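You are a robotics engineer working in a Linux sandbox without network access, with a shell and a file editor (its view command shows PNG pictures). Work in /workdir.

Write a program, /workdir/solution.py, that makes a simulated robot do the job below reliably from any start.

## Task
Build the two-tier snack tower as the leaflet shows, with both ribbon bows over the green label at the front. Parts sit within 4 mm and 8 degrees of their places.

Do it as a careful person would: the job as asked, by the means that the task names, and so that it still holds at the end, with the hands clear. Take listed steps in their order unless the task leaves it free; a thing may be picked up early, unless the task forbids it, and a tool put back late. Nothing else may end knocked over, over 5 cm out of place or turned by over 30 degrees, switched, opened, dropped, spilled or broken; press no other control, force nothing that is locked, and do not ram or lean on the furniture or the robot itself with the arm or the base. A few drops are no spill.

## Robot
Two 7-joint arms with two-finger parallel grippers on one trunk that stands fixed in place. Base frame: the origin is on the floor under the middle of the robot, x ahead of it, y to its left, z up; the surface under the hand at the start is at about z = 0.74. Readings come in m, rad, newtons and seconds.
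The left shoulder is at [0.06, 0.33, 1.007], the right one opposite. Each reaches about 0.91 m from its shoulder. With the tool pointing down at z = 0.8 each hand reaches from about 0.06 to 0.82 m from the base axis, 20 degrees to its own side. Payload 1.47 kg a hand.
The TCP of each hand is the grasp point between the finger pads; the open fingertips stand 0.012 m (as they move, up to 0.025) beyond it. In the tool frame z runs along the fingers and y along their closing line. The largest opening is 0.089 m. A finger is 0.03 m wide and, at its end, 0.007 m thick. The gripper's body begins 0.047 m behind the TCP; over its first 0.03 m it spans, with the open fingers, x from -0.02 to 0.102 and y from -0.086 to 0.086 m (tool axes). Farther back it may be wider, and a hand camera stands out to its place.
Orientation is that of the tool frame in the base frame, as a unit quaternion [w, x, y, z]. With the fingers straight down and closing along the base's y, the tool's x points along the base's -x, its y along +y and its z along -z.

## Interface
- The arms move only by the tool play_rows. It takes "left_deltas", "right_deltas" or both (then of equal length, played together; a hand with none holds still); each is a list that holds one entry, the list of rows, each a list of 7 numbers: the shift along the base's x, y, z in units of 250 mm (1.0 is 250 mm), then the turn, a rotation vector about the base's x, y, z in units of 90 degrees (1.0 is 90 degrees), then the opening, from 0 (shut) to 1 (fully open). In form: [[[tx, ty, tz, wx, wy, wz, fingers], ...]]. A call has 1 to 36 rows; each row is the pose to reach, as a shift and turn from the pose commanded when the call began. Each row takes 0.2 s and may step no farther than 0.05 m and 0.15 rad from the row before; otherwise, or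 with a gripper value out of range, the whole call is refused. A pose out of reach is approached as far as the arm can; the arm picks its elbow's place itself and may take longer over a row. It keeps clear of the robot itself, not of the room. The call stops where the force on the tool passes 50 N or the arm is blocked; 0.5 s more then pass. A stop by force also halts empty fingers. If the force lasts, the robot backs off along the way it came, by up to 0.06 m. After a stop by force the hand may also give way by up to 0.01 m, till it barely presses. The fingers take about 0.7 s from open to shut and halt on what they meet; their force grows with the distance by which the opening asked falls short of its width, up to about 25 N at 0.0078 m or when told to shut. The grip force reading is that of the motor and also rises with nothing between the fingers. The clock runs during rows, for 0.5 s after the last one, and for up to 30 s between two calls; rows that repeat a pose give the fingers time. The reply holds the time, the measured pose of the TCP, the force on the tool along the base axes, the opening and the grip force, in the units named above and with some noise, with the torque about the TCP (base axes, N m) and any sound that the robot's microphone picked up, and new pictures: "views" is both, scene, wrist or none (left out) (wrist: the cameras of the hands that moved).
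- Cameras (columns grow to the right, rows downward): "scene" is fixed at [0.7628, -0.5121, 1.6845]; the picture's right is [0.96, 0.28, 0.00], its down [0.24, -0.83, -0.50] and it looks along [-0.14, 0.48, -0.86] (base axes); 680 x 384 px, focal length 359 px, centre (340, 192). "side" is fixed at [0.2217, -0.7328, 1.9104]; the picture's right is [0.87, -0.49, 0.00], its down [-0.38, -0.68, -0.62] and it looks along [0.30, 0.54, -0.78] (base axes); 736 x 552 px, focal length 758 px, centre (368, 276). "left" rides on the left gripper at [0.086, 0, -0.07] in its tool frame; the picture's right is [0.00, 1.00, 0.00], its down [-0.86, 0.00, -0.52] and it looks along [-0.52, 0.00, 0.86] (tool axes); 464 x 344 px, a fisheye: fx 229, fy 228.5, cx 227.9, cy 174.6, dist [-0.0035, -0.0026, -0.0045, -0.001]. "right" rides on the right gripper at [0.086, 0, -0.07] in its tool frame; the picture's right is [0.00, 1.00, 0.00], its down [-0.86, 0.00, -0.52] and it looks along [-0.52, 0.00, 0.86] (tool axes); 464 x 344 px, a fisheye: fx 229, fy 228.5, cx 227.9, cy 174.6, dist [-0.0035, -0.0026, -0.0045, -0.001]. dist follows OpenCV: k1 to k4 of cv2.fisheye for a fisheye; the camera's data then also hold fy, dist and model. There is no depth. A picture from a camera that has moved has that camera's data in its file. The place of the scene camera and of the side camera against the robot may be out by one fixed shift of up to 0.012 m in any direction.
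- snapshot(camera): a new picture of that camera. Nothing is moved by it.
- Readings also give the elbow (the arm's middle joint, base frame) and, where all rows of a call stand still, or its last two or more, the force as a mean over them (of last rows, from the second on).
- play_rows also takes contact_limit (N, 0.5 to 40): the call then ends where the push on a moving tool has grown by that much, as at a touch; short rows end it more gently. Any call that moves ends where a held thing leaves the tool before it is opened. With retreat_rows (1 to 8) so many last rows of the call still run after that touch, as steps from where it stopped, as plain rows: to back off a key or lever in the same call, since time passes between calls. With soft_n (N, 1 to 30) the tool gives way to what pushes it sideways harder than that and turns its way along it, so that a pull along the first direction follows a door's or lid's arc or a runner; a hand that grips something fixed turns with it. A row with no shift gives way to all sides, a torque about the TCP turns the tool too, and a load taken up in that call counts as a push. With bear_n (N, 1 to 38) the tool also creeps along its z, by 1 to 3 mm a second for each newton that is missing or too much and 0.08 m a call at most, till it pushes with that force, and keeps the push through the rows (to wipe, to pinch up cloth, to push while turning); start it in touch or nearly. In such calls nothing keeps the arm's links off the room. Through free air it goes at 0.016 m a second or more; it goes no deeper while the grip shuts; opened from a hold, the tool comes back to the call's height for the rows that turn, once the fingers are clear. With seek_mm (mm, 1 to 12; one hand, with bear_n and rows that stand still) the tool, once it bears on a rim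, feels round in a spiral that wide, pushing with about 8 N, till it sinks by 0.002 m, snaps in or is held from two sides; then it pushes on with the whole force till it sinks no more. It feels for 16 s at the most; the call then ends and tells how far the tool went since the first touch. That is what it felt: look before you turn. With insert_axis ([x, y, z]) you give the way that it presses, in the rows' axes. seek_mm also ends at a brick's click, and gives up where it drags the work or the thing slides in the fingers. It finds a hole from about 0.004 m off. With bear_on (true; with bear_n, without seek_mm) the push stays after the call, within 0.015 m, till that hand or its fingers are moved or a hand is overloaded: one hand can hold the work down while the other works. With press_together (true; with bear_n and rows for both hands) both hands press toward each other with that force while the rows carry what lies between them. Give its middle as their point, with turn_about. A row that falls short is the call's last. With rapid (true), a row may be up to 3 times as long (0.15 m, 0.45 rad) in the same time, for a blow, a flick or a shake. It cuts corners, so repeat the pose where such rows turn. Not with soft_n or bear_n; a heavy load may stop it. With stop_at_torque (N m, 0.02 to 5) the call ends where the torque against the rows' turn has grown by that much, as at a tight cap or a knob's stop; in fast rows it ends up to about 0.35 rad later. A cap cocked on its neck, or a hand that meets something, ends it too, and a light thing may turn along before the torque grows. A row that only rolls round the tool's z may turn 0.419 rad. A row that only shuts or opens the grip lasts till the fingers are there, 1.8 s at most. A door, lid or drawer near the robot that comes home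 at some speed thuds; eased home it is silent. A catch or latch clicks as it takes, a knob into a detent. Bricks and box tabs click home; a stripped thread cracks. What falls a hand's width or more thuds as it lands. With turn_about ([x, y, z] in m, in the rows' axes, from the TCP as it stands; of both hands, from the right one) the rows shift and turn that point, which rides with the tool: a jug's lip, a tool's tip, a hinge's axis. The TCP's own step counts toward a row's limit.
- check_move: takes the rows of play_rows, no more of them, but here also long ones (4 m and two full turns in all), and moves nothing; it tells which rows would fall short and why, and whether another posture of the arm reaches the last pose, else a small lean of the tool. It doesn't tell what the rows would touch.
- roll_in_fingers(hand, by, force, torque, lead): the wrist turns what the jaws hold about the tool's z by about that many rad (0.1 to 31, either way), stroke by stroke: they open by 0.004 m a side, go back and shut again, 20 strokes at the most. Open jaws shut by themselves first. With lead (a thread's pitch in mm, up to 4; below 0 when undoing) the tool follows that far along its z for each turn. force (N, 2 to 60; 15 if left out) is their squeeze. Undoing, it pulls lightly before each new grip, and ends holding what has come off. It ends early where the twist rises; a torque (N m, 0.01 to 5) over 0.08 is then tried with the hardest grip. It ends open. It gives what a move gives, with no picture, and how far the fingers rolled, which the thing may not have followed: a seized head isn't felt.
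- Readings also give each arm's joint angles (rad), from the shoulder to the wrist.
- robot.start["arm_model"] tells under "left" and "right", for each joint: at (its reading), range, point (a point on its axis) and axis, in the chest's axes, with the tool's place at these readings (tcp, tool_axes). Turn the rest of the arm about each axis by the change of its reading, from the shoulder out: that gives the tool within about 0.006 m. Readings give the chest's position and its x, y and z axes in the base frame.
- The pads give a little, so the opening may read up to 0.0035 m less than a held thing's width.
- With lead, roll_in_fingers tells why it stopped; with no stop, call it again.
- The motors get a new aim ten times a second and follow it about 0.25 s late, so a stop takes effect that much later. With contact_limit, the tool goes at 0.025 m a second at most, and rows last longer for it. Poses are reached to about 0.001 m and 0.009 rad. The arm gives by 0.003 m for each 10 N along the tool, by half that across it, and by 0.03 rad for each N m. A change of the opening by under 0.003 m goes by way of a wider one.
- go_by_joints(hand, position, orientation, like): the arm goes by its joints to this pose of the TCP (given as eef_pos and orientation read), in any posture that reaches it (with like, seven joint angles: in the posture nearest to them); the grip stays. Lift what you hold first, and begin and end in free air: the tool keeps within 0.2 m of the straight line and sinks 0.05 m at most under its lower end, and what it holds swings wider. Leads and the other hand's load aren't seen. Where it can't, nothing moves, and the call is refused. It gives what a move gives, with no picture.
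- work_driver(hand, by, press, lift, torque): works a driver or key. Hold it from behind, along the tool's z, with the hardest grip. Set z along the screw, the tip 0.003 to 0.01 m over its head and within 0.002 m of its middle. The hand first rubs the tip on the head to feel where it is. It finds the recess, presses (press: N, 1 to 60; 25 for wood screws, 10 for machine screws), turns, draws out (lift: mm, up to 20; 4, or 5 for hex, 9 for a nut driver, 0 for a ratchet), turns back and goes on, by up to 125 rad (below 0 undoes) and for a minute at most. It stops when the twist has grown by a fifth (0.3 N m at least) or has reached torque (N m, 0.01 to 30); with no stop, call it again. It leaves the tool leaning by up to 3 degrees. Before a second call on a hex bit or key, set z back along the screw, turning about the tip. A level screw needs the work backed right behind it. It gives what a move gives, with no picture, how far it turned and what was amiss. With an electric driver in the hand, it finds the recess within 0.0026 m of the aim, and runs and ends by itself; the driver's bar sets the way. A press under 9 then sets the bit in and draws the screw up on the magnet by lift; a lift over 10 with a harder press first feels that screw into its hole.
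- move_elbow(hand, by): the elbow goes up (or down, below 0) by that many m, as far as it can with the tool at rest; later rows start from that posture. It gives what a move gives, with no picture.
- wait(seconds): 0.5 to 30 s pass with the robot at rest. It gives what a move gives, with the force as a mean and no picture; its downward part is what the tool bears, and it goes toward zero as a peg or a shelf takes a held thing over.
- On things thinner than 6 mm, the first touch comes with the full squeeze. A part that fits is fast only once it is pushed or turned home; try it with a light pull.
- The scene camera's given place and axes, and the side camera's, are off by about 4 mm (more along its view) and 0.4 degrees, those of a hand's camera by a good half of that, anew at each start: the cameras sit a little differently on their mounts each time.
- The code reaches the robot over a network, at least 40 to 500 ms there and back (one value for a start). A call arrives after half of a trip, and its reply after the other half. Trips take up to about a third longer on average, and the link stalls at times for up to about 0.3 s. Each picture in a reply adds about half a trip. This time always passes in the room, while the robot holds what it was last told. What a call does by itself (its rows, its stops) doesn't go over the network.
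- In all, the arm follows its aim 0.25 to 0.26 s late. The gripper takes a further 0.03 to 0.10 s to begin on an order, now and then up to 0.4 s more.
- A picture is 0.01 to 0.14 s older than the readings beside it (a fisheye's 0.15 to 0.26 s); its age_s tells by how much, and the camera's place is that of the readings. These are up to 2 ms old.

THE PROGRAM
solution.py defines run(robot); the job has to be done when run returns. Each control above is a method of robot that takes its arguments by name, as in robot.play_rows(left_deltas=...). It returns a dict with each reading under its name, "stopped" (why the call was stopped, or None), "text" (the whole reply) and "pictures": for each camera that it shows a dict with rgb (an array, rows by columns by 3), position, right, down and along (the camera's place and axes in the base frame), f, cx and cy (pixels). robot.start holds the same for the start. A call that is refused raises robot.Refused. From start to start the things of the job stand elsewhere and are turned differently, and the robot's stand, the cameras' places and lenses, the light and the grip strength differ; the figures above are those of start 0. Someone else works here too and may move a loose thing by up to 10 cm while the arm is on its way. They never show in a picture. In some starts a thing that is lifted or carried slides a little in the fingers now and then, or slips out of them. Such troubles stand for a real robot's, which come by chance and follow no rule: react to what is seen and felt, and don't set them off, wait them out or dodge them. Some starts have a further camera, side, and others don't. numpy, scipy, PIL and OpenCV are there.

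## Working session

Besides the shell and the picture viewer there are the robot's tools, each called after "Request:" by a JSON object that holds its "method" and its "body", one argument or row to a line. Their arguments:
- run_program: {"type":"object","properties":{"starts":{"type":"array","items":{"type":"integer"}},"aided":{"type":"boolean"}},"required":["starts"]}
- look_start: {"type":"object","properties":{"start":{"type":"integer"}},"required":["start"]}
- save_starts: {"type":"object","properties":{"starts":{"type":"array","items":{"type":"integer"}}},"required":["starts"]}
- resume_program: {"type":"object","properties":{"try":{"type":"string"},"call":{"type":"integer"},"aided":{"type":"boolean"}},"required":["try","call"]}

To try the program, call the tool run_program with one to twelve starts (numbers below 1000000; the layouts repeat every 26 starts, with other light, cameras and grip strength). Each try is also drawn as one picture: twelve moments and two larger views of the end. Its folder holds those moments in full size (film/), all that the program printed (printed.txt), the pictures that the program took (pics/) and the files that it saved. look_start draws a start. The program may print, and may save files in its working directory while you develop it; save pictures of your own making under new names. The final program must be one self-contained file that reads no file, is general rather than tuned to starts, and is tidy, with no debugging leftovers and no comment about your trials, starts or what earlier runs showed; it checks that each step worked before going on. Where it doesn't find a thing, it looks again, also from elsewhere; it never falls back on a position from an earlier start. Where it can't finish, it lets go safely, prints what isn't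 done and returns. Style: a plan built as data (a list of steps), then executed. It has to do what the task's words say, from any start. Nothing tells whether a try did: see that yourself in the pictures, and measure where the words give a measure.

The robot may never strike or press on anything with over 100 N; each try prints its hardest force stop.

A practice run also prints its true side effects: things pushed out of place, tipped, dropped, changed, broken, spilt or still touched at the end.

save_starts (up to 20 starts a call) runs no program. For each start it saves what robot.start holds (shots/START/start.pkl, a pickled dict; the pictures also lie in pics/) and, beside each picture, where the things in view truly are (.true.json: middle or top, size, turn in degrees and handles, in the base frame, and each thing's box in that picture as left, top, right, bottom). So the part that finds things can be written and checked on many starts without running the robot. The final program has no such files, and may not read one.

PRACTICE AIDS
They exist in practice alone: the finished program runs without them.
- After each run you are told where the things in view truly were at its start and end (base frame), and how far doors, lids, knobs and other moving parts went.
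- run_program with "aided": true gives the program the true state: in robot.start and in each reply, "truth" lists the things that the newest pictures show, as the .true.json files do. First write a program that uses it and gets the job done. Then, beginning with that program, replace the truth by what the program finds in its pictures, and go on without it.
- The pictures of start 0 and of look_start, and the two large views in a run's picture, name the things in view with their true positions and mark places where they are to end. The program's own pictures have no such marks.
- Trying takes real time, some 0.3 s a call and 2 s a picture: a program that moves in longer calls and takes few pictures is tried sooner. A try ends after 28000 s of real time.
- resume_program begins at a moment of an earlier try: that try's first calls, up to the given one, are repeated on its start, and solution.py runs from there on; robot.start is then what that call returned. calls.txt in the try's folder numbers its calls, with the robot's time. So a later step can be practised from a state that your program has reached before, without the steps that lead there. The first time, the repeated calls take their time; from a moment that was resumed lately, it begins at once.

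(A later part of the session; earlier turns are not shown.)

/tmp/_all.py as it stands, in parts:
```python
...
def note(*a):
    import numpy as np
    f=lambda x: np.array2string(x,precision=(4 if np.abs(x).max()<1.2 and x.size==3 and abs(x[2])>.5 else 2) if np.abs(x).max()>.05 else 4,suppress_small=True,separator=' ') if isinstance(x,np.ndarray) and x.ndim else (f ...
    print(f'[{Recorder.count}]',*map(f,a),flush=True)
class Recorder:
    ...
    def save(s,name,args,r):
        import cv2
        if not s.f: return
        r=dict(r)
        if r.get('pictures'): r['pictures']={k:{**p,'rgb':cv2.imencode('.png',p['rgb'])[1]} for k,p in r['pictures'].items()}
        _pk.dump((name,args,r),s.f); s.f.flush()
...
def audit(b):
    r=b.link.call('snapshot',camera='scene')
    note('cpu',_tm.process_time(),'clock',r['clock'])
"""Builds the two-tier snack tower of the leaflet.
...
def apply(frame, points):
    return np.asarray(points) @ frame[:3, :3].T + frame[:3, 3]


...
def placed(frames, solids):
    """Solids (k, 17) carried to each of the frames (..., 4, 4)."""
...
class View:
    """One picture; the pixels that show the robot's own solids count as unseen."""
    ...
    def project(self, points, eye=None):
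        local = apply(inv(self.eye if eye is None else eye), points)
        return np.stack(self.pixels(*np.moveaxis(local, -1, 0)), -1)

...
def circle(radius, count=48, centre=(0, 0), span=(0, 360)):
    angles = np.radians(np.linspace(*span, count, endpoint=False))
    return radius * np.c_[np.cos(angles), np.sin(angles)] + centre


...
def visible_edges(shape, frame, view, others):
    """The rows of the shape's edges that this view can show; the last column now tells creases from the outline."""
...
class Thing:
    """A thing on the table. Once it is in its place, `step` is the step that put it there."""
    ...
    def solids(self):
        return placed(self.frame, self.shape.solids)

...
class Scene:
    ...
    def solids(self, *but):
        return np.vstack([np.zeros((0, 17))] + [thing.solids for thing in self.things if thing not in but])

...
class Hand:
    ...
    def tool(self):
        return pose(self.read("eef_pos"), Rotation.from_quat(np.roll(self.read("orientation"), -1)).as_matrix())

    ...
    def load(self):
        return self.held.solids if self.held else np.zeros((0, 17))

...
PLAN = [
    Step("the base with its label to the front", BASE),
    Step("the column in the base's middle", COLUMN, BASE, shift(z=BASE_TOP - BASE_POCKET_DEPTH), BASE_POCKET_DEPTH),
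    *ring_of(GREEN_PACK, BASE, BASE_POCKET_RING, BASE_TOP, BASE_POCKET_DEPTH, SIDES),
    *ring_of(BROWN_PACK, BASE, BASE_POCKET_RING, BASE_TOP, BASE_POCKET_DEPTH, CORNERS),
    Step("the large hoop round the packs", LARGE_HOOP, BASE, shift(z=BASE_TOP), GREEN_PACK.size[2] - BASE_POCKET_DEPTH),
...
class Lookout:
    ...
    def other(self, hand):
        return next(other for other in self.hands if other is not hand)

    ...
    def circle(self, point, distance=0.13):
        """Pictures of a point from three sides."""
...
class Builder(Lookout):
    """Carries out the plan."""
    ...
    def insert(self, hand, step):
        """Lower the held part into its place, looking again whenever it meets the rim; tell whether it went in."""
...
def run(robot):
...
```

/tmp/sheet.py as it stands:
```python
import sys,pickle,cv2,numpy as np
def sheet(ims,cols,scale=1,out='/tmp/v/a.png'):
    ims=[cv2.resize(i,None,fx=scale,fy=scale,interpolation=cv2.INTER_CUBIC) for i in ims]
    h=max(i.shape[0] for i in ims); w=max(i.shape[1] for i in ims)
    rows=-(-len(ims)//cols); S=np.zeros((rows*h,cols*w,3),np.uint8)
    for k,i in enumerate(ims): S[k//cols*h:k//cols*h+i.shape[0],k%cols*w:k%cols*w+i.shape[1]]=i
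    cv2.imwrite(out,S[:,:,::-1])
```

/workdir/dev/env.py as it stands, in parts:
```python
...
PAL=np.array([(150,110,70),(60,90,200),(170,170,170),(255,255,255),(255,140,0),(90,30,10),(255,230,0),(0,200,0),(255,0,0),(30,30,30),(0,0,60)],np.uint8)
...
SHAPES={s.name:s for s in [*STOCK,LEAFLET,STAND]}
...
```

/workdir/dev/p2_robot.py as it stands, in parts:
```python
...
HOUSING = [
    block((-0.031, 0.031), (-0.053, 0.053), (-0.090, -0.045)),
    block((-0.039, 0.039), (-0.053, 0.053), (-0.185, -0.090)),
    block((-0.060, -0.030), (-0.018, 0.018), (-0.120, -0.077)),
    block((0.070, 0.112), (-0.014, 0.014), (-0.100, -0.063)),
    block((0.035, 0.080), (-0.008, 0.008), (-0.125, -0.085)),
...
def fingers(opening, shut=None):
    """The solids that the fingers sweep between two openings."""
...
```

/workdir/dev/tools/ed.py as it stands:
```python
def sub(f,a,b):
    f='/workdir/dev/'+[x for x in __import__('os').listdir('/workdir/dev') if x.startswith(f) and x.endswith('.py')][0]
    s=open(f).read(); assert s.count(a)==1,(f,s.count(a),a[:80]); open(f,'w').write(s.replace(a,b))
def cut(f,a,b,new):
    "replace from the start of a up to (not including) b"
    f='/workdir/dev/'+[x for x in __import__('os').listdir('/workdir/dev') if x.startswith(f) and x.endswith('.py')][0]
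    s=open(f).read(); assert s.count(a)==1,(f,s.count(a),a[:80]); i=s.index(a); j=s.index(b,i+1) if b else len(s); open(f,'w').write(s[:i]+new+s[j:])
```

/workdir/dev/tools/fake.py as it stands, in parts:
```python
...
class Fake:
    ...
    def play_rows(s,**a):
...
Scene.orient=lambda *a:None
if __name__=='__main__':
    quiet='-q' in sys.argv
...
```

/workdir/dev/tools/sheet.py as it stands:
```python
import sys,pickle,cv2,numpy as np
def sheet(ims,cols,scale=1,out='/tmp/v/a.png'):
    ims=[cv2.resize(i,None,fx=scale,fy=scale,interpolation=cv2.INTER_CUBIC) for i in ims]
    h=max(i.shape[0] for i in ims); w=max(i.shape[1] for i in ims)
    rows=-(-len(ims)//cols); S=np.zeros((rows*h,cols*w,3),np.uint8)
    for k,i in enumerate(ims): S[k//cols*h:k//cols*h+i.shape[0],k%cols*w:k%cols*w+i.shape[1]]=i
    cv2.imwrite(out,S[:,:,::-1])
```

```bash
cd /workdir/dev; python3 - <<'E'
import sys; sys.path.insert(0,'tools')
from ed import *
sub('p0',"""        if r.get('pictures'): r['pictures']=""","""        b=Recorder.builder
        if b and r.get('pictures'):
            r['_state']=dict(mat=b.scene.mat,things=[(t.shape.name,t.frame,t.step and PLAN.index(t.step)) for t in b.scene.things],
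                hands={h.side:(h.camera.mount,h.held and (h.held.shape.name,h.held.frame)) for h in b.hands})
        if r.get('pictures'): r['pictures']=""")
sub('p0',"""    r=b.link.call('snapshot',camera='scene')
    note('cpu',_tm.process_time(),'clock',r['clock'])""","""    note('cpu',_tm.process_time(),'clock',b.link.state['clock'])""")
E
cat > tools/rec.py <<'E'
import sys; sys.path.insert(0,'/workdir/dev')
from env import *
import env
def rdir(run): return glob.glob(f'/workdir/runs/{run}*')[0] if not os.path.isdir(f'/workdir/runs/{run}') else f'/workdir/runs/{run}'
def records(run):
    out=[]
    with open(rdir(run)+'/record.pkl','rb') as f:
        while True:
            try: out.append(pickle.load(f))
            except Exception: return out
def decode(r):
    r=dict(r)
    if r.get('pictures'): r['pictures']={k:{**p,'rgb':cv2.imdecode(p['rgb'],1)} for k,p in r['pictures'].items()}
    return r
class Stop(BaseException): pass
class Replay:
    class Refused(Exception): pass
    def __init__(s,R,until=10**9): s.R=R; s.k=0; s.until=until; s.start=decode(R[0][2])
    def __getattr__(s,name):
        def call(**a):
            s.k+=1
            if s.k>=len(s.R) or s.k>s.until or s.R[s.k][0]!=name: raise Stop(f'{s.k} {name}')
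            r=s.R[s.k][2]
            if 'refused' in r: raise s.Refused(r['refused'])
            return decode(r)
        return call
def moment(R,k,cams=None):
    "builder with the state at call k, its hand and view"
    r=decode(R[k][2]); st=r['_state']; Recorder.count=k
    class Rb: start={**decode(R[0][2]),**r}
    b=Builder(Rb); b.scene.mat=st['mat']; b.scene.things=[Thing(SHAPES[n],f,PLAN[i] if i else None) for n,f,i in st['things']]
    for h in b.hands:
        m,held=st['hands'][h.side]; h.camera.mount=m; h.held=held and Thing(SHAPES[held[0]],held[1]); h.opening=h.width
    side=[x for x in r['pictures'] if x in('left','right')][0]; h=[x for x in b.hands if x.side==side][0]
    if cams is not None: h.camera.mat,h.camera.wood=cams.get(side,(h.camera.mat,h.camera.wood))
    v=View(r['pictures'][side],h.camera,[*placed(h.tool,HOUSING[:2]+fingers(h.width)),*b.other(h).solids()[0]])
    if cams is not None: cams[side]=(h.camera.mat,h.camera.wood)
    return b,h,v
def shots(R): return [k for k,x in enumerate(R) if '_state' in x[2] and set(x[2]['pictures'])&{'left','right'}]
def overlay(b,h,v,k=2):
    items=[(t.shape,t.frame) for t in b.scene.things]+([(h.held.shape,h.tool@h.held.frame)] if h.held else [])
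    im=cv2.resize(v.image,None,fx=k,fy=k,interpolation=cv2.INTER_CUBIC)
    for i,(sh,f) in enumerate(items):
        oth=np.vstack([np.zeros((0,17))]+[placed(g,s2.solids) for j,(s2,g) in enumerate(items) if j!=i])
        e=visible_edges(sh,f,v,oth)
        if len(e):
            for q in (v.project(apply(f,e[:,:3]))+.5)*k-.5: cv2.circle(im,tuple((q*4).round().astype(int).tolist()),4,(255,0,255),-1,cv2.LINE_AA,2)
    return im
def show(run,ks,k=1.5,labels=True,cols=2):
    R=records(run); S=shots(R); ims=[]
    for c in ks:
        c=max(x for x in S if x<=c); b,h,v=moment(R,c); im=overlay(b,h,v,k); cv2.putText(im,str(c),(5,20),0,.7,(255,255,255),2); ims.append(im)
        if labels: ims.append(cv2.resize(PAL[v.labels],None,fx=k,fy=k,interpolation=cv2.INTER_NEAREST))
    sheet(ims,cols)
if __name__=='__main__':
    if sys.argv[1]=='redo':
        R=records(sys.argv[2]); os.chdir(rdir(sys.argv[2]))
        try: run(Replay(R))
        except Stop as e: print('stop',e)
    else: show(sys.argv[1],[int(a) for a in sys.argv[2:] if a!='-n'],labels='-n' not in sys.argv)
E
export OMP_NUM_THREADS=1; cp ../runs/012_start0/record.pkl /tmp/r0.pkl; cp ../runs/012_start5/record.pkl /tmp/r5.pkl; ls -la ../runs/012_start0/ | head -20; (python3 tools/rec.py redo 012_start0 > /tmp/o1 2>&1 & python3 tools/rec.py redo 012_start5 > /tmp/o2 2>&1; wait); tail -n2 /tmp/o1 /tmp/o2; head -100 ../runs/012_start0/printed.txt | cut -c1-150
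```

```text
total 34864
drwxr-xr-x  4 agent agent     4096 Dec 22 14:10 .
drwxr-xr-x 26 agent agent     4096 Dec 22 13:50 ..
-rw-r--r--  1 agent agent    12533 Jan  1  1970 calls.txt
drwxr-xr-x  2 agent agent     4096 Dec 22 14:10 film
-rw-r--r--  1 agent agent  1465018 Jan  1  1970 film.png
drwxr-xr-x  2 agent agent    12288 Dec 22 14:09 pics
-rw-r--r--  1 agent agent    32518 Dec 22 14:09 printed.txt
-rw-r--r--  1 agent agent 34047006 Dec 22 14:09 record.pkl
-rw-r--r--  1 agent agent    99389 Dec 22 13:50 solution.py
==> /tmp/o1 <==
Not done: the crescent in the post.
[557] cpu 48.2 clock 868

==> /tmp/o2 <==
Not done: the crescent in the post.
[497] cpu 42.9 clock 796
[0] mat [ 0.6074 -0.0107  0.74  ]
[27] search base [0.5648 0.0082 0.781 ] 32377 0.95 0.76
[33] calibrated left 9 [0.5639 0.0081 0.749 ] 180 0.989 [-0.0005  0.0008 -0.0016]
[40] calibrated right 7 [0.5633 0.0083 0.749 ] 180 0.996 [ 0.0011 -0.0012 -0.0016]
[40] leaflet [0.18 0.01 0.  ] 0.0282 0.89
[40] search base [0.5636 0.0082 0.781 ] 118112 0.98 0.99
[40] search upper tier [ 0.6844 -0.1911  0.814 ] 21973 0.89 0.31
[40] search large hoop [ 0.5809 -0.3395  0.762 ] 11233 0.83 0.83
[40] search small hoop [ 0.586  -0.3396  0.762 ] 6129 0.84 0.83
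[40] search green pack [0.5385 0.1647 0.795 ] 13275 0.91 0.7
[40] search green pack [0.7716 0.2794 0.7943] 6366 0.89 0.73
[40] search green pack [0.4877 0.3136 0.795 ] 5120 0.85 0.74
[40] search green pack [ 0.7493 -0.0496  0.795 ] 4197 0.85 0.78
[40] search brown pack [0.4586 0.2259 0.795 ] 8331 0.91 0.82
[40] search brown pack [0.7286 0.3371 0.795 ] 6504 0.91 0.74
[40] search brown pack [0.6006 0.3259 0.795 ] 5517 0.89 0.73
[40] search brown pack [0.844  0.2482 0.786 ] 3482 0.88 0.79
[40] search toffee bar [0.6646 0.1611 0.784 ] 8309 0.87 0.76
[40] search toffee bar [0.5701 0.2678 0.784 ] 4472 0.87 0.82
[40] search toffee bar [0.3333 0.0761 0.775 ] 2663 0.83 0.84
[40] search toffee bar [0.4109 0.4193 0.775 ] 1162 0.86 0.78
[40] search crescent topper [ 0.7346 -0.3527  0.8029] 1253 0.73 0.57
[40] search card column [ 0.5037 -0.1589  0.796 ] 16417 0.89 0.78
[40] STEP the base with its label to the front 80.2
[43] label -0.0917 118 0
[43] STEP the column in the base's middle 115
[43] fetch right card column [ 0.5037 -0.1589  0.796 ] slant 8.54e-07 0.04 0.007 3.66e-09
[47] track card column [ 0.61 -0.28  0.  ] 0.837 0.727 88
[50] gripped 0 [-0.38 -0.05  0.1 ] 0.289 [ 0.  -1.  -0.6]
[54] track base [-0.55 -0.07  0.  ] 0.0458 0.987 299
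[54] measure card column 0.867 60 0.933 [-0.55 -0.37  1.7 ] 0.595 [-1.18 -0.42  1.39] 0.638
[56] track base [ 0.35 -0.21  0.  ] 0.0356 1 274
[56] measure card column 0.883 60 0.9 [-0.18 -0.18  0.2 ] 0.148 [-1.11 -0.17 -0.3 ] 1.41
[56] off [ 0.73 -0.56 22.71] 0.388
[57] now [-0.78 -0.34 22.03] 0.466
[58] short right [0.001  0.     0.0174] stopped in row 5 (right hand): the force on the tool changed by as much as was asked; the  [0.6 0.  0.6]
[58] INSERT the column in the base's middle [-0.06  0.41 15.34] 0.332 [0.6 0.  0.6]
[60] track base [-0.19  0.11  0.  ] 0.017 0.996 252
[60] measure card column 0.922 51 0.941 [-0.12 -0.2   0.23] 0.0772 [-0.36 -0.21  0.18] 0.328
[60] off [-0.37  1.08 18.41] 0.39
[61] now [-0.7  -0.29 18.18] 0.344
[62] short right [-0.0014 -0.001   0.0153] stopped in row 4 (right hand): the force on the tool changed by as much as was asked; the  [-1.   0.3 -0.4]
[62] INSERT the column in the base's middle [ 0.1  -0.49 14.18] 0.344 [-1.   0.3 -0.4]
[64] track base [ 0.4  -0.02  0.  ] 0.0281 1 262
[64] measure card column 0.9 50 1 [ 0.06  0.41 -0.39] 0.0701 [-1.1638  0.4317 -0.7135] 1.53
[64] off [ 0.11 -0.41 18.28] 0.408
[65] now [-0.43 -0.03 18.7 ] 0.531
[66] short right [-0.0006  0.0017  0.0177] stopped in row 4 (right hand): the force on the tool changed by as much as was asked; the  [0.1 0.1 0.4]
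[66] INSERT the column in the base's middle [-0.49  0.63 15.61] 0.567 [0.1 0.1 0.4]
[67] off [-2.44 -0.13 18.8 ] 0.47
[68] now [-0.63  0.21 18.98] 0.382
[69] short right [ 0.0002 -0.0013  0.0172] stopped in row 3 (right hand): the force on the tool changed by as much as was asked; the  [-0.5 -1.3  0.2]
[69] INSERT the column in the base's middle [ 0.55  0.29 15.78] 0.406 [-0.5 -1.3  0.2]
[70] off [ 0.89 -1.65 19.88] 0.314
[71] now [ 1.17 -0.99 19.  ] 0.278
[72] short right [ 0.0003 -0.0017  0.0164] stopped in row 4 (right hand): the force on the tool changed by as much as was asked; the  [ 0.2 -0.7  0.2]
[72] INSERT the column in the base's middle [ 0.43 -1.13 15.2 ] 0.327 [ 0.2 -0.7  0.2]
[73] off [ 1.57  1.41 19.4 ] 0.278
[74] now [-0.51  0.45 19.08] 0.314
[75] short right [-0.0004  0.0008  0.0169] stopped in row 4 (right hand): the force on the tool changed by as much as was asked; the  [ 1.1 -0.9  0.1]
[75] INSERT the column in the base's middle [ 0.34  0.11 14.98] 0.394 [ 1.1 -0.9  0.1]
[76] off [-1.2   1.85 19.08] 0.442
[77] now [ 0.87 -0.89 18.9 ] 0.278
[78] short right [ 0.001  -0.      0.0163] stopped in row 4 (right hand): the force on the tool changed by as much as was asked; the  [0.5 0.9 0.1]
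[78] INSERT the column in the base's middle [ 0.43 -0.05 14.39] 0.196 [0.5 0.9 0.1]
[79] off [-1.39 -2.23 19.  ] 0.377
[80] now [-0.21  0.45 18.78] 0.314
[81] short right [-0.0003 -0.0008  0.0181] stopped in row 3 (right hand): the force on the tool changed by as much as was asked; the  [0.5 0.5 0.4]
[81] INSERT the column in the base's middle [-0.41  0.35 15.68] 0.314 [0.5 0.5 0.4]
[82] off [ 1.89 -1.45 20.08] 0.314
[83] now [-0.91 -0.8  19.4 ] 0.417
[84] short right [-0.0013 -0.0005  0.0178] stopped in row 3 (right hand): the force on the tool changed by as much as was asked; the  [-0.2 -0.9  0.3]
[84] INSERT the column in the base's middle [-1.35 -0.64 16.1 ] 0.451 [-0.2 -0.9  0.3]
[85] off [ 1.29  0.3  19.2 ] 0.417
[86] now [ 0.39  0.55 19.68] 0.314
[87] short right [0.0014 0.001  0.0181] stopped in row 4 (right hand): the force on the tool changed by as much as was asked; the  [0.2 0.7 0.2]
[87] INSERT the column in the base's middle [ 0.49  0.65 16.48] 0.314 [0.2 0.7 0.2]
[88] off [ 1.39  2.35 20.98] 0.314
[89] now [ 0.37 -0.29 20.4 ] 0.278
[90] short right [-0.0002 -0.0003  0.0179] stopped in row 4 (right hand): the force on the tool changed by as much as was asked; the  [1.6 0.1 0.8]
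[90] INSERT the column in the base's middle [ 0.25 -0.59 16.  ] 0.46 [1.6 0.1 0.8]
[91] off [-1.13  1.81 20.1 ] 0.278
[92] now [-1.3   0.41 20.19] 0.604
[93] short right [-0.0003  0.0004  0.0165] stopped in row 5 (right hand): the force on the tool changed by as much as was asked; the  [-0.3 -0.2 -1.1]
[93] INSERT the column in the base's middle [-0.32  0.11 14.28] 0.397 [-0.3 -0.2 -1.1]
[94] off [-2.86  0.65 19.68] 0.5
[95] now [ 0.35 -1.11 19.59] 0.412
[96] short right [-0.0004 -0.0015  0.019 ] stopped in row 3 (right hand): the force on the tool changed by as much as was asked; the  [-0.8 -0.3 -0.4]
[96] INSERT the column in the base's middle [ 0.35 -1.01 15.69] 0.412 [-0.8 -0.3 -0.4]
[98] set down [ 0.3562 -0.0511  0.74  ] [ 0. -0.  1.] 0.693
[100] measure card column 0.951 61 0.951 [0.38 0.56 0.15] 0.184 [0.35 0.53 0.07] 0.34
[102] short right [0.     0.0005 0.0062] stopped in row 9 (right hand): the force on the tool changed by as much as was asked; the  [-0.2  0.1  0.1]
[102] down at [-0.78 -0.46 -1.56]
[106] track card column [-2.19 -0.24  0.  ] 0.206 0.693 88
[106] STEP the column in the base's middle 194
[106] fetch left card column [ 0.354  -0.0514  0.787 ] slant 8.54e-07 0.04 0.007 1.01e-09
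[110] track card column [ 0.26 -0.49  0.  ] 0.433 0.659 88
[113] gripped -0.0003 [-0.23 -0.75  0.3 ] 0.0887 [ 0.2 -1.1  0. ]
[117] track base [-0.45  0.32  0.  ] 0.106 0.993 297
[117] measure card column 0.71 62 0.952 [0.94 0.02 3.3 ] 1.36 [-0.68 -0.06  7.28] 0.209
```

```bash
cd /workdir/dev; sed -n '100,330p' ../runs/012_start0/printed.txt | grep -v '\] off\|\] now\|short\|track base' | cut -c1-130 | sed 's/the \|of the base//g' | head -110; python3 tools/rec.py 012_start0 54 56 60 64 -n
```

```text
[117] measure card column 0.71 62 0.952 [0.94 0.02 3.3 ] 1.36 [-0.68 -0.06  7.28] 0.209
[119] measure card column 0.952 62 0.952 [-0.23 -0.26  0.01] 0.119 [-0.26 -0.29 -0.04] 0.084
[121] measure card column 0.952 62 0.984 [-0.36  0.45 -0.42] 0.614 [-0.4617  0.4691 -0.5303] 0.759
[123] INSERT column in base's middle [-0.4   0.61 15.71] 0.249 [-0.1 -0.3  0.2]
[125] measure card column 0.968 62 0.935 [ 1.36 -0.06  0.08] 1.59 [ 1.4  -0.04  0.17] 1.71
[127] INSERT column in base's middle [ 0.4929 -0.1241 -0.9094] 0.341 [-1.3  0.  -0.1]
[130] track card column [ 0.33  0.4  -1.21] 1.24 0.8 70
[130] STEP green pack at back  232
[130] fetch right green pack [0.5385 0.1647 0.795 ] slant 1.21e-06 0.022 0.007 3.07e-05
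[134] track green pack [-0.78  0.26  0.  ] 1.17 0.757 74
[137] gripped -0.0004 [-0.4432  0.0349  0.9   ] 0.0419 [-0.2  1.3  0.3]
[141] measure green pack 0.596 47 0.94 [1.29 1.37 1.97] 0.226 [-0.03  1.13  6.13] 1
[143] measure green pack 0.935 46 0.957 [-0.3  -1.71  0.29] 0.258 [-0.3  -1.77  0.32] 0.224
[145] measure green pack 0.938 48 0.938 [ 1.57 -0.48 -0.44] 0.618 [ 1.59 -0.53 -0.74] 0.428
[147] INSERT green pack at back  [-0.14 -0.22 -1.4 ] 0.194 [0.6 0.  0.8]
[150] track green pack [-0.0738 -0.0928 -0.5078] 0.741 0.917 60
[150] STEP green pack at right  269
[150] fetch left green pack [0.4877 0.3136 0.795 ] slant 8.54e-07 0.038 0.007 0.0313
[154] track green pack [-0.28  0.3   0.  ] 0.246 0.795 78
[157] gripped -0.0009 [-0.3135  0.0061  0.9   ] 0.214 [-0.1 -0.2  0.8]
[161] measure green pack 0.963 54 1 [-1.19  0.6   1.92] 0.641 [-1.4   0.65  2.57] 0.93
[163] measure green pack 0.963 54 0.963 [-0.7   0.09  0.19] 0.307 [-0.75  0.1   0.28] 0.286
[165] INSERT green pack at right  [0.67 1.3  4.71] 0.335 [ 0.2  0.6 -0.2]
[167] measure green pack 0.9 40 0.95 [0.48 0.09 0.26] 0.202 [1.32 0.11 0.9 ] 1.09
[169] INSERT green pack at right  [ 0.756  -0.068  -0.8612] 0.497 [0.5 3.  0.6]
[172] track green pack [ 0.5341  0.3005 -0.5524] 0.388 0.917 60
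[172] STEP green pack at left  301
[172] fetch right green pack [ 0.7493 -0.0496  0.795 ] slant 15 0.038 0.007 0.000219
[176] track green pack [ 0.23 -0.03  0.  ] 0.795 0.744 78
[179] gripped -0.0005 [-0.56  0.23  0.26] 0.164 [-1.2  0.8 -0.2]
[183] measure green pack 0.654 52 0.815 [0.5  0.09 1.52] 0.313 [-1.69 -0.41  5.58] 1.08
[185] measure green pack 0.833 54 0.855 [-0.32 -0.09  0.26] 0.0107 [-0.84 -0.09  1.25] 0.0453
[187] measure green pack 0.964 55 0.964 [ 0.68 -0.04  2.23] 1.15 [ 0.51 -0.07  3.02] 1.48
[189] INSERT green pack at left  [ 0.4   0.35 12.64] 0.219 [ 0.3  0.4 -0.2]
[191] measure green pack 0.955 44 1 [-0.86  0.45  0.28] 0.0745 [-0.441   0.3758  0.9945] 0.54
[193] INSERT green pack at left  [ 0.06 -0.58 -1.83] 0.401 [-0.4 -0.3  0.8]
[196] track green pack [-0.31 -1.32 -0.59] 1.01 0.9 60
[196] STEP green pack at front  335
[196] fetch left green pack [0.7716 0.2794 0.7943] slant 15.2 0.022 0.007 0.00139
[200] track green pack [-0.23 -0.57 -0.21] 1.34 0.892 74
[203] gripped -0.0003 [ 1.09 -0.93  0.05] 0.204 [ 0.6 -0.3  1. ]
[208] measure green pack 1 44 1 [-0.3789 -0.2442  1.162 ] 0.293 [-0.59 -0.43  1.33] 0.447
[210] measure green pack 0.932 44 0.977 [1.19 0.04 0.3 ] 0.745 [0.9706 0.0461 0.7845] 0.883
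[212] INSERT green pack at front  [-0.27 -0.46 -1.75] 0.427 [-0.3 -1.2  0.6]
[216] track green pack [-0.24 -1.54 -0.06] 0.287 0.883 60
[216] STEP brown pack at back right  365
[216] fetch left brown pack [0.6006 0.3259 0.795 ] slant 8.54e-07 0.022 0.007 3.05e-07
[220] track brown pack [-0.47  0.19  0.  ] 0.0436 0.946 74
[223] gripped -0.0008 [ 1.34 -0.93 -0.6 ] 0.247 [ 0.1  0.3 -0.7]
[227] measure brown pack 0.75 44 0.886 [0.1971 0.0634 1.0676] 0.516 [-0.11 -0.19  1.69] 1.04
[229] measure brown pack 0.966 29 0.966 [0.04 0.12 0.01] 0.0832 [ 0.04  0.06 -0.01] 0.172
[231] INSERT brown pack at back right  [-0.43 -0.38 16.53] 0.534 [-0.4  0.  -0.2]
[233] measure brown pack 0.857 28 1 [ 1.68  0.02 -0.42] 0.922 [-3.1  -0.49  0.05] 2.63
[235] INSERT brown pack at back right  [ 0.21  0.07 15.75] 0.338 [0.1 0.9 0.1]
[237] measure brown pack 0.929 28 0.929 [ 0.4  -0.38 -0.36] 0.49 [ 3.04 -0.04 -1.45] 1.39
[239] INSERT brown pack at back right  [ 0.24  0.51 15.93] 0.064 [ 0.7 -0.5  0.9]
[242] INSERT brown pack at back right  [ 0.34 -0.29 16.23] 0.064 [0.3 0.6 0.4]
[245] INSERT brown pack at back right  [ 0.06 -0.16 16.12] 0.123 [0.8 0.9 0.4]
[248] INSERT brown pack at back right  [ 0.14 -0.79 16.33] 0.064 [ 0.1 -0.6 -0.1]
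[251] INSERT brown pack at back right  [ 0.28  0.01 16.02] 0.408 [0.2 1.1 0.6]
[254] INSERT brown pack at back right  [ 0.49  0.17 16.13] 0.186 [-0.2  0.7 -0.1]
[257] INSERT brown pack at back right  [ 0.8217  0.4324 -0.9643] 0.251 [0.8 1.8 1.4]
[260] track brown pack [-0.8278 -0.0894 -0.5638] 0.481 0.854 48
[260] STEP brown pack at back left  421
[260] fetch right brown pack [0.4586 0.2259 0.795 ] slant 8.54e-07 0.022 0.007 2.94e-05
[265] track brown pack [-0.58  0.13  0.  ] 0.771 1 74
[268] gripped -0.0003 [ 0.1117 -0.0247 -0.5   ] 0.174 [ 1.  -0.1 -0.1]
[272] measure brown pack 0.886 44 0.933 [-1.28  0.08  1.  ] 0.708 [-1.58 -0.18  1.64] 1.05
[274] measure brown pack 0.929 28 0.931 [0.84 0.11 0.23] 0.478 [ 0.89 -0.05  0.27] 0.606
[276] INSERT brown pack at back left  [ 0.33 -0.45 15.71] 0.348 [-0.1  0.5 -0.5]
[278] measure brown pack 0.935 31 0.935 [1.02 0.52 0.15] 0.621 [1.17 0.52 0.08] 0.665
[280] INSERT brown pack at back left  [-0.4   0.6  15.95] 0.204 [-0.7  0.2  0.2]
[282] measure brown pack 0.897 29 1 [-0.73 -0.15 -0.04] 0.335 [-3.82 -0.62  0.3 ] 2.59
[284] INSERT brown pack at back left  [ 0.22  0.24 16.  ] 0.148 [0.1 0.4 0.4]
[287] INSERT brown pack at back left  [ 1.02  0.74 16.5 ] 0.148 [ 0.3  0.2 -0.1]
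[290] INSERT brown pack at back left  [ 0.45 -0.14 16.1 ] 0.0654 [ 0.1 -0.5  0.4]
[293] INSERT brown pack at back left  [ 1.54 -0.37 16.09] 0.504 [ 0.6  0.2 -0.1]
[296] INSERT brown pack at back left  [-0.78  1.14 15.8 ] 0.148 [ 0.3 -0.7  0.6]
[299] INSERT brown pack at back left  [ 0.25 -0.34 16.2 ] 0.0654 [-0.4 -0.5  0.2]
[302] INSERT brown pack at back left  [-0.08  0.23 16.5 ] 0.148 [-0.3 -0.6 -0.1]
[305] INSERT brown pack at back left  [-0.13  0.34 -1.5 ] 0.268 [-0.9 -0.5  0.7]
[308] track brown pack [ 0.7157 -0.2242 -0.7202] 0.278 0.96 50
[308] STEP brown pack at front right  482
[308] fetch left brown pack [0.7286 0.3371 0.795 ] slant 8.54e-07 0.022 0.007 7.07e-05
[312] track brown pack [ 0.01 -0.26  0.  ] 0.369 0.878 74
[315] gripped -0.0004 [-0.14  0.36 -0.1 ] 0.32 [0.4 1.  0.8]
[319] measure brown pack 0.886 44 0.977 [-0.6155  0.6492  0.7699] 0.239 [-0.78  0.75  1.61] 1.15
[321] measure brown pack 0.966 29 0.931 [-0.69 -0.11  0.41] 0.288 [-1.34  0.02  0.66] 0.568
[323] INSERT brown pack at front right  [ 0.6   0.57 16.22] 0.524 [-0.7  0.2  0.4]
[325] measure brown pack 0.893 28 0.963 [-0.5   0.03  0.09] 0.12 [-1.82  0.31  0.73] 0.62
[327] INSERT brown pack at front right  [ 0.73 -0.68 16.63] 0.571 [-0.6 -0.2  0.2]
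[329] measure brown pack 0.852 27 0.963 [ 1.13  0.16 -0.03] 0.874 [1.63 0.18 0.22] 1.6
[331] INSERT brown pack at front right  [-0.86 -0.01 16.17] 0.283 [-1.3  1.6 -0.1]
[334] INSERT brown pack at front right  [-0.24 -0.66 16.75] 0.286 [0.1 0.6 0.1]
[337] INSERT brown pack at front right  [ 2.09  0.49 16.64] 0.502 [-0.8  0.2  0.5]
[340] INSERT brown pack at front right  [ 0.62 -0.04 15.95] 0.159 [-0.9  1.5  0. ]
[343] INSERT brown pack at front right  [-0.37 -0.29 16.75] 0.228 [0.7 0.  0.8]
```

View /tmp/v/a.png

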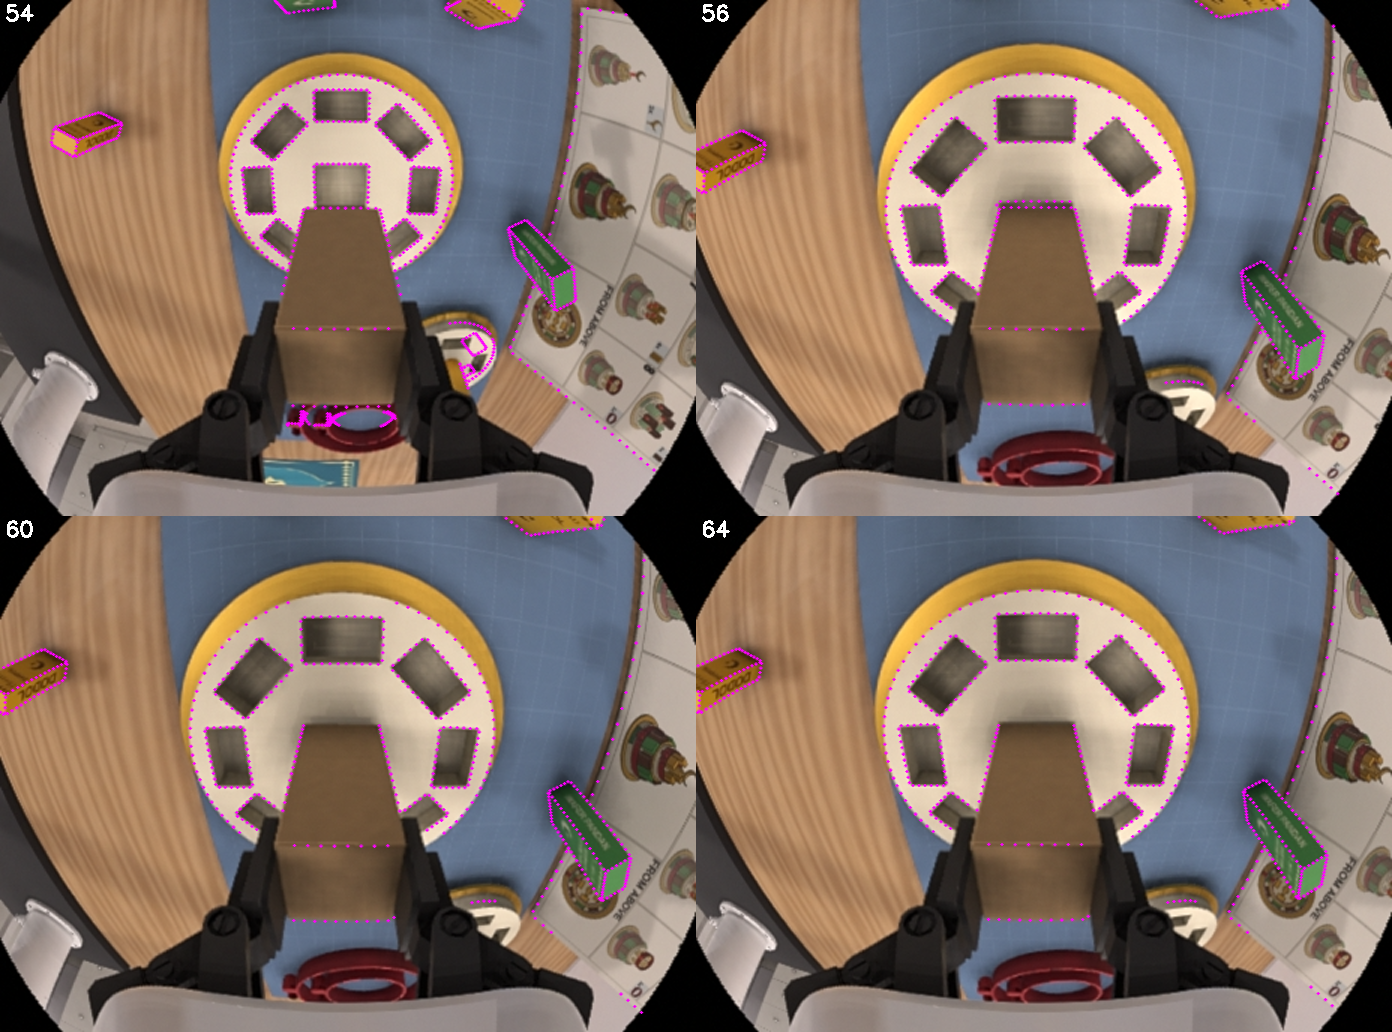

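```bash
cd /workdir/dev; cat > /tmp/t3.py <<'E'
import sys; sys.path.insert(0,'/workdir/dev/tools')
from rec import *
R=records('012_start0'); aim={}; ims=[]
for k,(n,a,r) in enumerate(R):
    if n=='go_by_joints' and 'refused' not in r: h=a['hand']; aim[h]=np.array(a['position']); d=None
    elif n=='play_rows':
        h='left' if 'left_deltas' in a else 'right'; rows=np.array(a[h+'_deltas'][0]); d=rows[-1,:3]*250; aim[h]=aim.get(h,np.array(r[h+'_eef_pos']))+rows[-1,:3]*.25
    else: continue
    e=(np.array(r[h+'_eef_pos'])-aim[h])*1e3
    if 52<k<80 or 226<k<240: print(k,n[:4],len(rows) if d is not None else '',None if d is None else d.round(1),'err',e.round(1),'pos',(np.array(r[h+'_eef_pos'])*1e3).round(1),'S' if r['stopped'] else '',r['clock'])
    if r['stopped']: aim[h]=np.array(r[h+'_eef_pos'])
print(R[58][2]['text'][:600])
for c in (56,60,64,121,229,233,274,321):
    b,h,v=moment(R,c); p=v.project(apply(h.tool@h.held.frame,(0,0,0.005))[None])[0]
    ims+=[cv2.resize(cv2.getRectSubPix(v.image,(85,70),(float(p[0]),float(p[1]-8))),None,fx=4,fy=4,interpolation=cv2.INTER_CUBIC)]
    ims+=[cv2.getRectSubPix(overlay(b,h,v,4),(340,280),(float(p[0]*4+1.5),float((p[1]-8)*4+1.5)))]
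sheet(ims,4)
E
python3 /tmp/t3.py
```

```text
53 go_b  None err [-0.2  0.5 -0.1] pos [563.4   9.  965.4]  133.1
54 play 1 [0. 0. 0.] err [-0.3  0.2  0.1] pos [563.3   8.7 965.6]  133.8
55 play 7 [ -0.    1.2 -80.4] err [ 0.8 -0.8 -0.2] pos [564.4   8.9 884.9]  136.1
56 play 1 [0. 0. 0.] err [ 0.8 -0.8  0. ] pos [564.4   8.9 885.1]  136.8
57 play 2 [-0.7  1.2 -0.7] err [ 0.8 -0.8  0. ] pos [563.6  10.1 884.4]  138.0
58 play 10 [  0.1   0.  -24. ] err [ 1.   0.  17.4] pos [563.9  11.  877.7] S 139.7
59 play 1 [0. 0. 4.] err [-0.6  1.  -0.9] pos [563.3  12.  880.8]  140.5
60 play 1 [0. 0. 0.] err [-0.3  0.9 -0.7] pos [563.6  11.9 881. ]  141.3
61 play 2 [ 0.1 -1.7  0. ] err [-1.3  0.1 -0.9] pos [562.7   9.4 880.8]  142.6
62 play 9 [  1.    0.8 -20.2] err [-1.4 -1.  15.3] pos [563.5   9.2 876.8] S 144.0
63 play 1 [0. 0. 4.] err [-0.1  0.1 -0.1] pos [563.4   9.3 880.7]  144.8
64 play 1 [0. 0. 0.] err [ 0.   0.  -0.3] pos [563.5   9.2 880.5]  145.6
65 play 2 [ 0.2  1.  -0. ] err [-0.2  0.5  0.1] pos [563.5  10.7 880.9]  146.8
66 play 9 [  0.2  -0.5 -20.7] err [-0.6  1.7 17.7] pos [563.3  11.5 877.8] S 148.2
67 play 1 [0. 0. 4.] err [-0.5 -0.9 -0.8] pos [562.8  10.6 881. ]  149.0
68 play 2 [ 2.2 -0.4  0. ] err [-0.6 -1.  -0.6] pos [564.9  10.1 881.2]  150.0
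69 play 9 [  0.1   0.1 -21. ] err [ 0.2 -1.3 17.2] pos [565.8   9.9 878. ] S 151.3
70 play 1 [0. 0. 4.] err [-1.1 -0.5  0.1] pos [564.7   9.4 882.1]  152.1
71 play 2 [-1.   2.1 -0. ] err [-0.1 -1.1 -0.8] pos [564.7  10.9 881.2]  153.1
72 play 9 [ -1.    0.6 -21. ] err [ 0.3 -1.7 16.4] pos [564.1  10.9 877.4] S 154.5
73 play 1 [0. 0. 4.] err [-0.3  1.1  0.2] pos [563.8  12.  881.6]  155.3
74 play 2 [-1.4 -1.8  0. ] err [-0.7  1.1 -0.1] pos [562.   10.2 881.3]  156.3
75 play 9 [  0.4   0.  -21.1] err [-0.4  0.8 16.9] pos [562.7  10.  877.2] S 157.8
76 play 1 [0. 0. 4.] err [-0.1  0.3  0.1] pos [562.6  10.3 881.3]  158.6
77 play 2 [ 1.1 -1.4 -0. ] err [ 0.6 -0.2 -0.1] pos [564.4   8.4 881.1]  159.6
78 play 9 [ -0.7   0.5 -20.9] err [ 1.  -0.  16.3] pos [564.1   9.1 876.6] S 161.0
79 play 1 [0. 0. 4.] err [ 0.1 -0.6  0.6] pos [564.2   8.5 881.2]  161.8
227 play 1 [0. 0. 0.] err [-0.3 -0.2  0.2] pos [607.9 -40.4 963.2]  383.3
228 play 7 [ -0.5  -1.4 -80.7] err [ 0.2  0.3 -0.2] pos [607.9 -41.3 882.1]  385.5
229 play 1 [0. 0. 0.] err [0.2 0.3 0.1] pos [607.9 -41.3 882.4]  386.3
230 play 2 [-0.3 -0.5 -0.9] err [-0.2 -0.6 -0.2] pos [607.2 -42.7 881.2]  387.4
231 play 10 [  0.4   0.9 -23.7] err [-0.1 -1.4 18.3] pos [607.6 -42.6 876. ] S 388.9
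232 play 1 [0. 0. 4.] err [ 0.2  0.3 -0.6] pos [607.8 -42.3 879.4]  389.7
233 play 1 [0. 0. 0.] err [ 0.2  0.3 -0.5] pos [607.8 -42.3 879.5]  390.5
234 play 2 [0.6 1.2 0.2] err [-0.1  0.7  0.3] pos [608.1 -40.7 880.5]  391.7
235 play 10 [  0.3  -0.5 -22.8] err [ 0.1  0.9 18.1] pos [608.6 -41.  875.4] S 393.2
236 play 1 [0. 0. 4.] err [-0.2 -0.6  0. ] pos [608.4 -41.6 879.4]  394.0
237 play 1 [0. 0. 0.] err [-0.3 -0.7 -0.4] pos [608.3 -41.7 879. ]  394.8
238 play 2 [-0.1  0.5 -0. ] err [-0.2 -0.4 -0.3] pos [608.3 -40.9 879.1]  396.0
239 play 9 [ -0.1  -0.3 -21.8] err [-0.   0.2 17.6] pos [608.4 -40.6 875.2] S 397.4
clock: 139.7
left_eef_pos: [0.2698, 0.3301, 1.0265]
left_orientation: [0.001, 1.0, -0.002, 0.0]
left_force: [-0.4, -0.4, 0.0]
left_torque: [-0.02, -0.04, 0.01]
left_gripper_width: 0.0887
left_grip_force: 0.0
left_joint angles: [0.003, -0.974, -0.003, 2.601, -0.002, 1.513, -0.002]
left_elbow: [-0.153, 0.3322, 1.2167]
right_eef_pos: [0.5639, 0.011, 0.8777]
right_orientation: [0.006, 0.708, 0.706, -0.006]
right_force: [0.6, 0.0, 0.6]
right_torque: [-0.07, 0.0, -0.01]
right_gripper_width: 0.04
right_grip_force: 24.5
right_joint angles: [0.592, 0.557, 0.01, 1.536, -0.023, 1.059, -0.958]
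right_elbow
```

View /tmp/v/a.png

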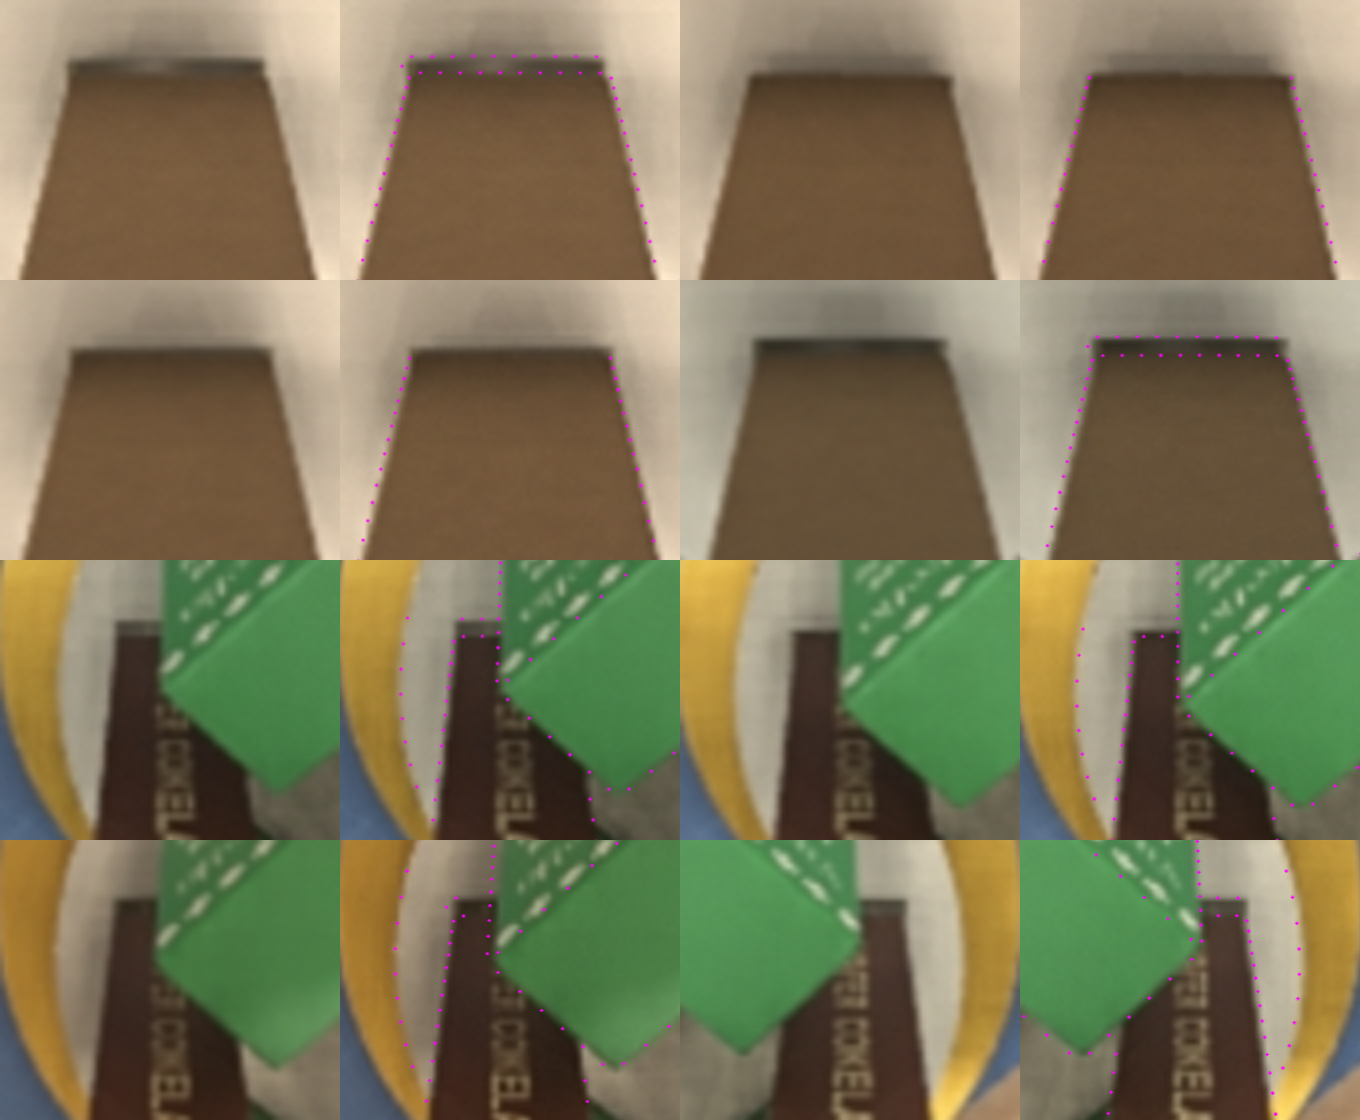

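```bash
cd /workdir/dev; cat > /tmp/t3.py <<'E'
import sys; sys.path.insert(0,'/workdir/dev/tools')
from rec import *
D=[]
for run_ in('012_start0','012_start5'):
  R=records(run_); aim={}; prev={}
  for k,(n,a,r) in enumerate(R):
    if n=='go_by_joints' and 'refused' not in r: h=a['hand']; aim[h]=np.array(a['position']); d=-1; nr=0
    elif n=='play_rows':
        h='left' if 'left_deltas' in a else 'right'; rows=np.array(a[h+'_deltas'][0]); d=np.linalg.norm(rows[-1,:3])*250; nr=len(rows); aim[h]=aim.get(h,np.array(r[h+'_eef_pos']))+rows[-1,:3]*.25
    else: continue
    e=(np.array(r[h+'_eef_pos'])-aim[h])*1e3
    if r['stopped']: aim[h]=np.array(r[h+'_eef_pos']); prev[h]=None; continue
    if prev.get(h) is not None: D.append((d,nr,*prev[h],*e))
    prev[h]=e
D=np.array(D)
for lo,hi in((-2,-.5),(-.1,.001),(.001,1),(1,2),(2,5),(5,20),(20,50),(50,200)):
    m=(D[:,0]>lo)&(D[:,0]<=hi); A=D[m]
    if len(A)>2: print(lo,hi,len(A),'std',A[:,5:].std(0).round(2),'change',(A[:,5:]-A[:,2:5]).std(0).round(2),'corr',[round(np.corrcoef(A[:,2+i],A[:,5+i])[0,1],2) for i in range(3)])
E
python3 /tmp/t3.py; cat > ../solution.py <<'E'
import numpy as np
def run(robot):
    s=robot.start
    h='right' if s['right_gripper_width']<0.06 and s['right_grip_force']>10 else 'left'
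    def show(tag,r): print(tag,r['clock'],np.round(np.array(r[h+'_eef_pos'])*1e3,1),r[h+'_force'],r['stopped'],'|',[l for l in r.get('text','').split('\n') if not l.startswith(('left','right','clock','chest'))])
    show('start',s)
    w=0
    r=robot.play_rows(**{h+'_deltas':[[[0,0,0,0,0,0,0]]*5]},bear_n=5,seek_mm=4,insert_axis=[0,0,-1]); show('seek',r)
    r=robot.wait(seconds=.5); show('wait',r)
    r=robot.play_rows(**{h+'_deltas':[[[0,0,0,0,0,0,s[h+'_gripper_width']/.089+.1]]]}); show('open',r)
E
```

```text
-2 -0.5 247 std [0.36 0.46 0.37] change [0.58 0.66 8.05] corr [np.float64(0.02), np.float64(-0.01), np.float64(-0.12)]
-0.1 0.001 309 std [0.42 0.41 7.16] change [0.28 0.39 0.33] corr [np.float64(0.8), np.float64(0.67), np.float64(1.0)]
0.001 1 21 std [0.5  0.39 0.37] change [0.46 0.38 0.37] corr [np.float64(0.46), np.float64(0.39), np.float64(0.53)]
1 2 45 std [0.49 0.44 0.41] change [0.48 0.4  0.49] corr [np.float64(0.56), np.float64(0.59), np.float64(0.31)]
2 5 40 std [0.48 0.55 0.41] change [0.58 0.41 0.46] corr [np.float64(0.2), np.float64(0.7), np.float64(0.5)]
5 20 45 std [0.55 0.42 0.55] change [0.6  0.51 0.57] corr [np.float64(0.27), np.float64(0.04), np.float64(0.27)]
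20 50 70 std [0.69 0.6  0.63] change [0.78 0.69 0.71] corr [np.float64(0.19), np.float64(0.17), np.float64(0.09)]
50 200 64 std [ 0.78  0.74 15.5 ] change [ 0.6   0.71 15.19] corr [np.float64(0.64), np.float64(0.38), np.float64(0.54)]
```

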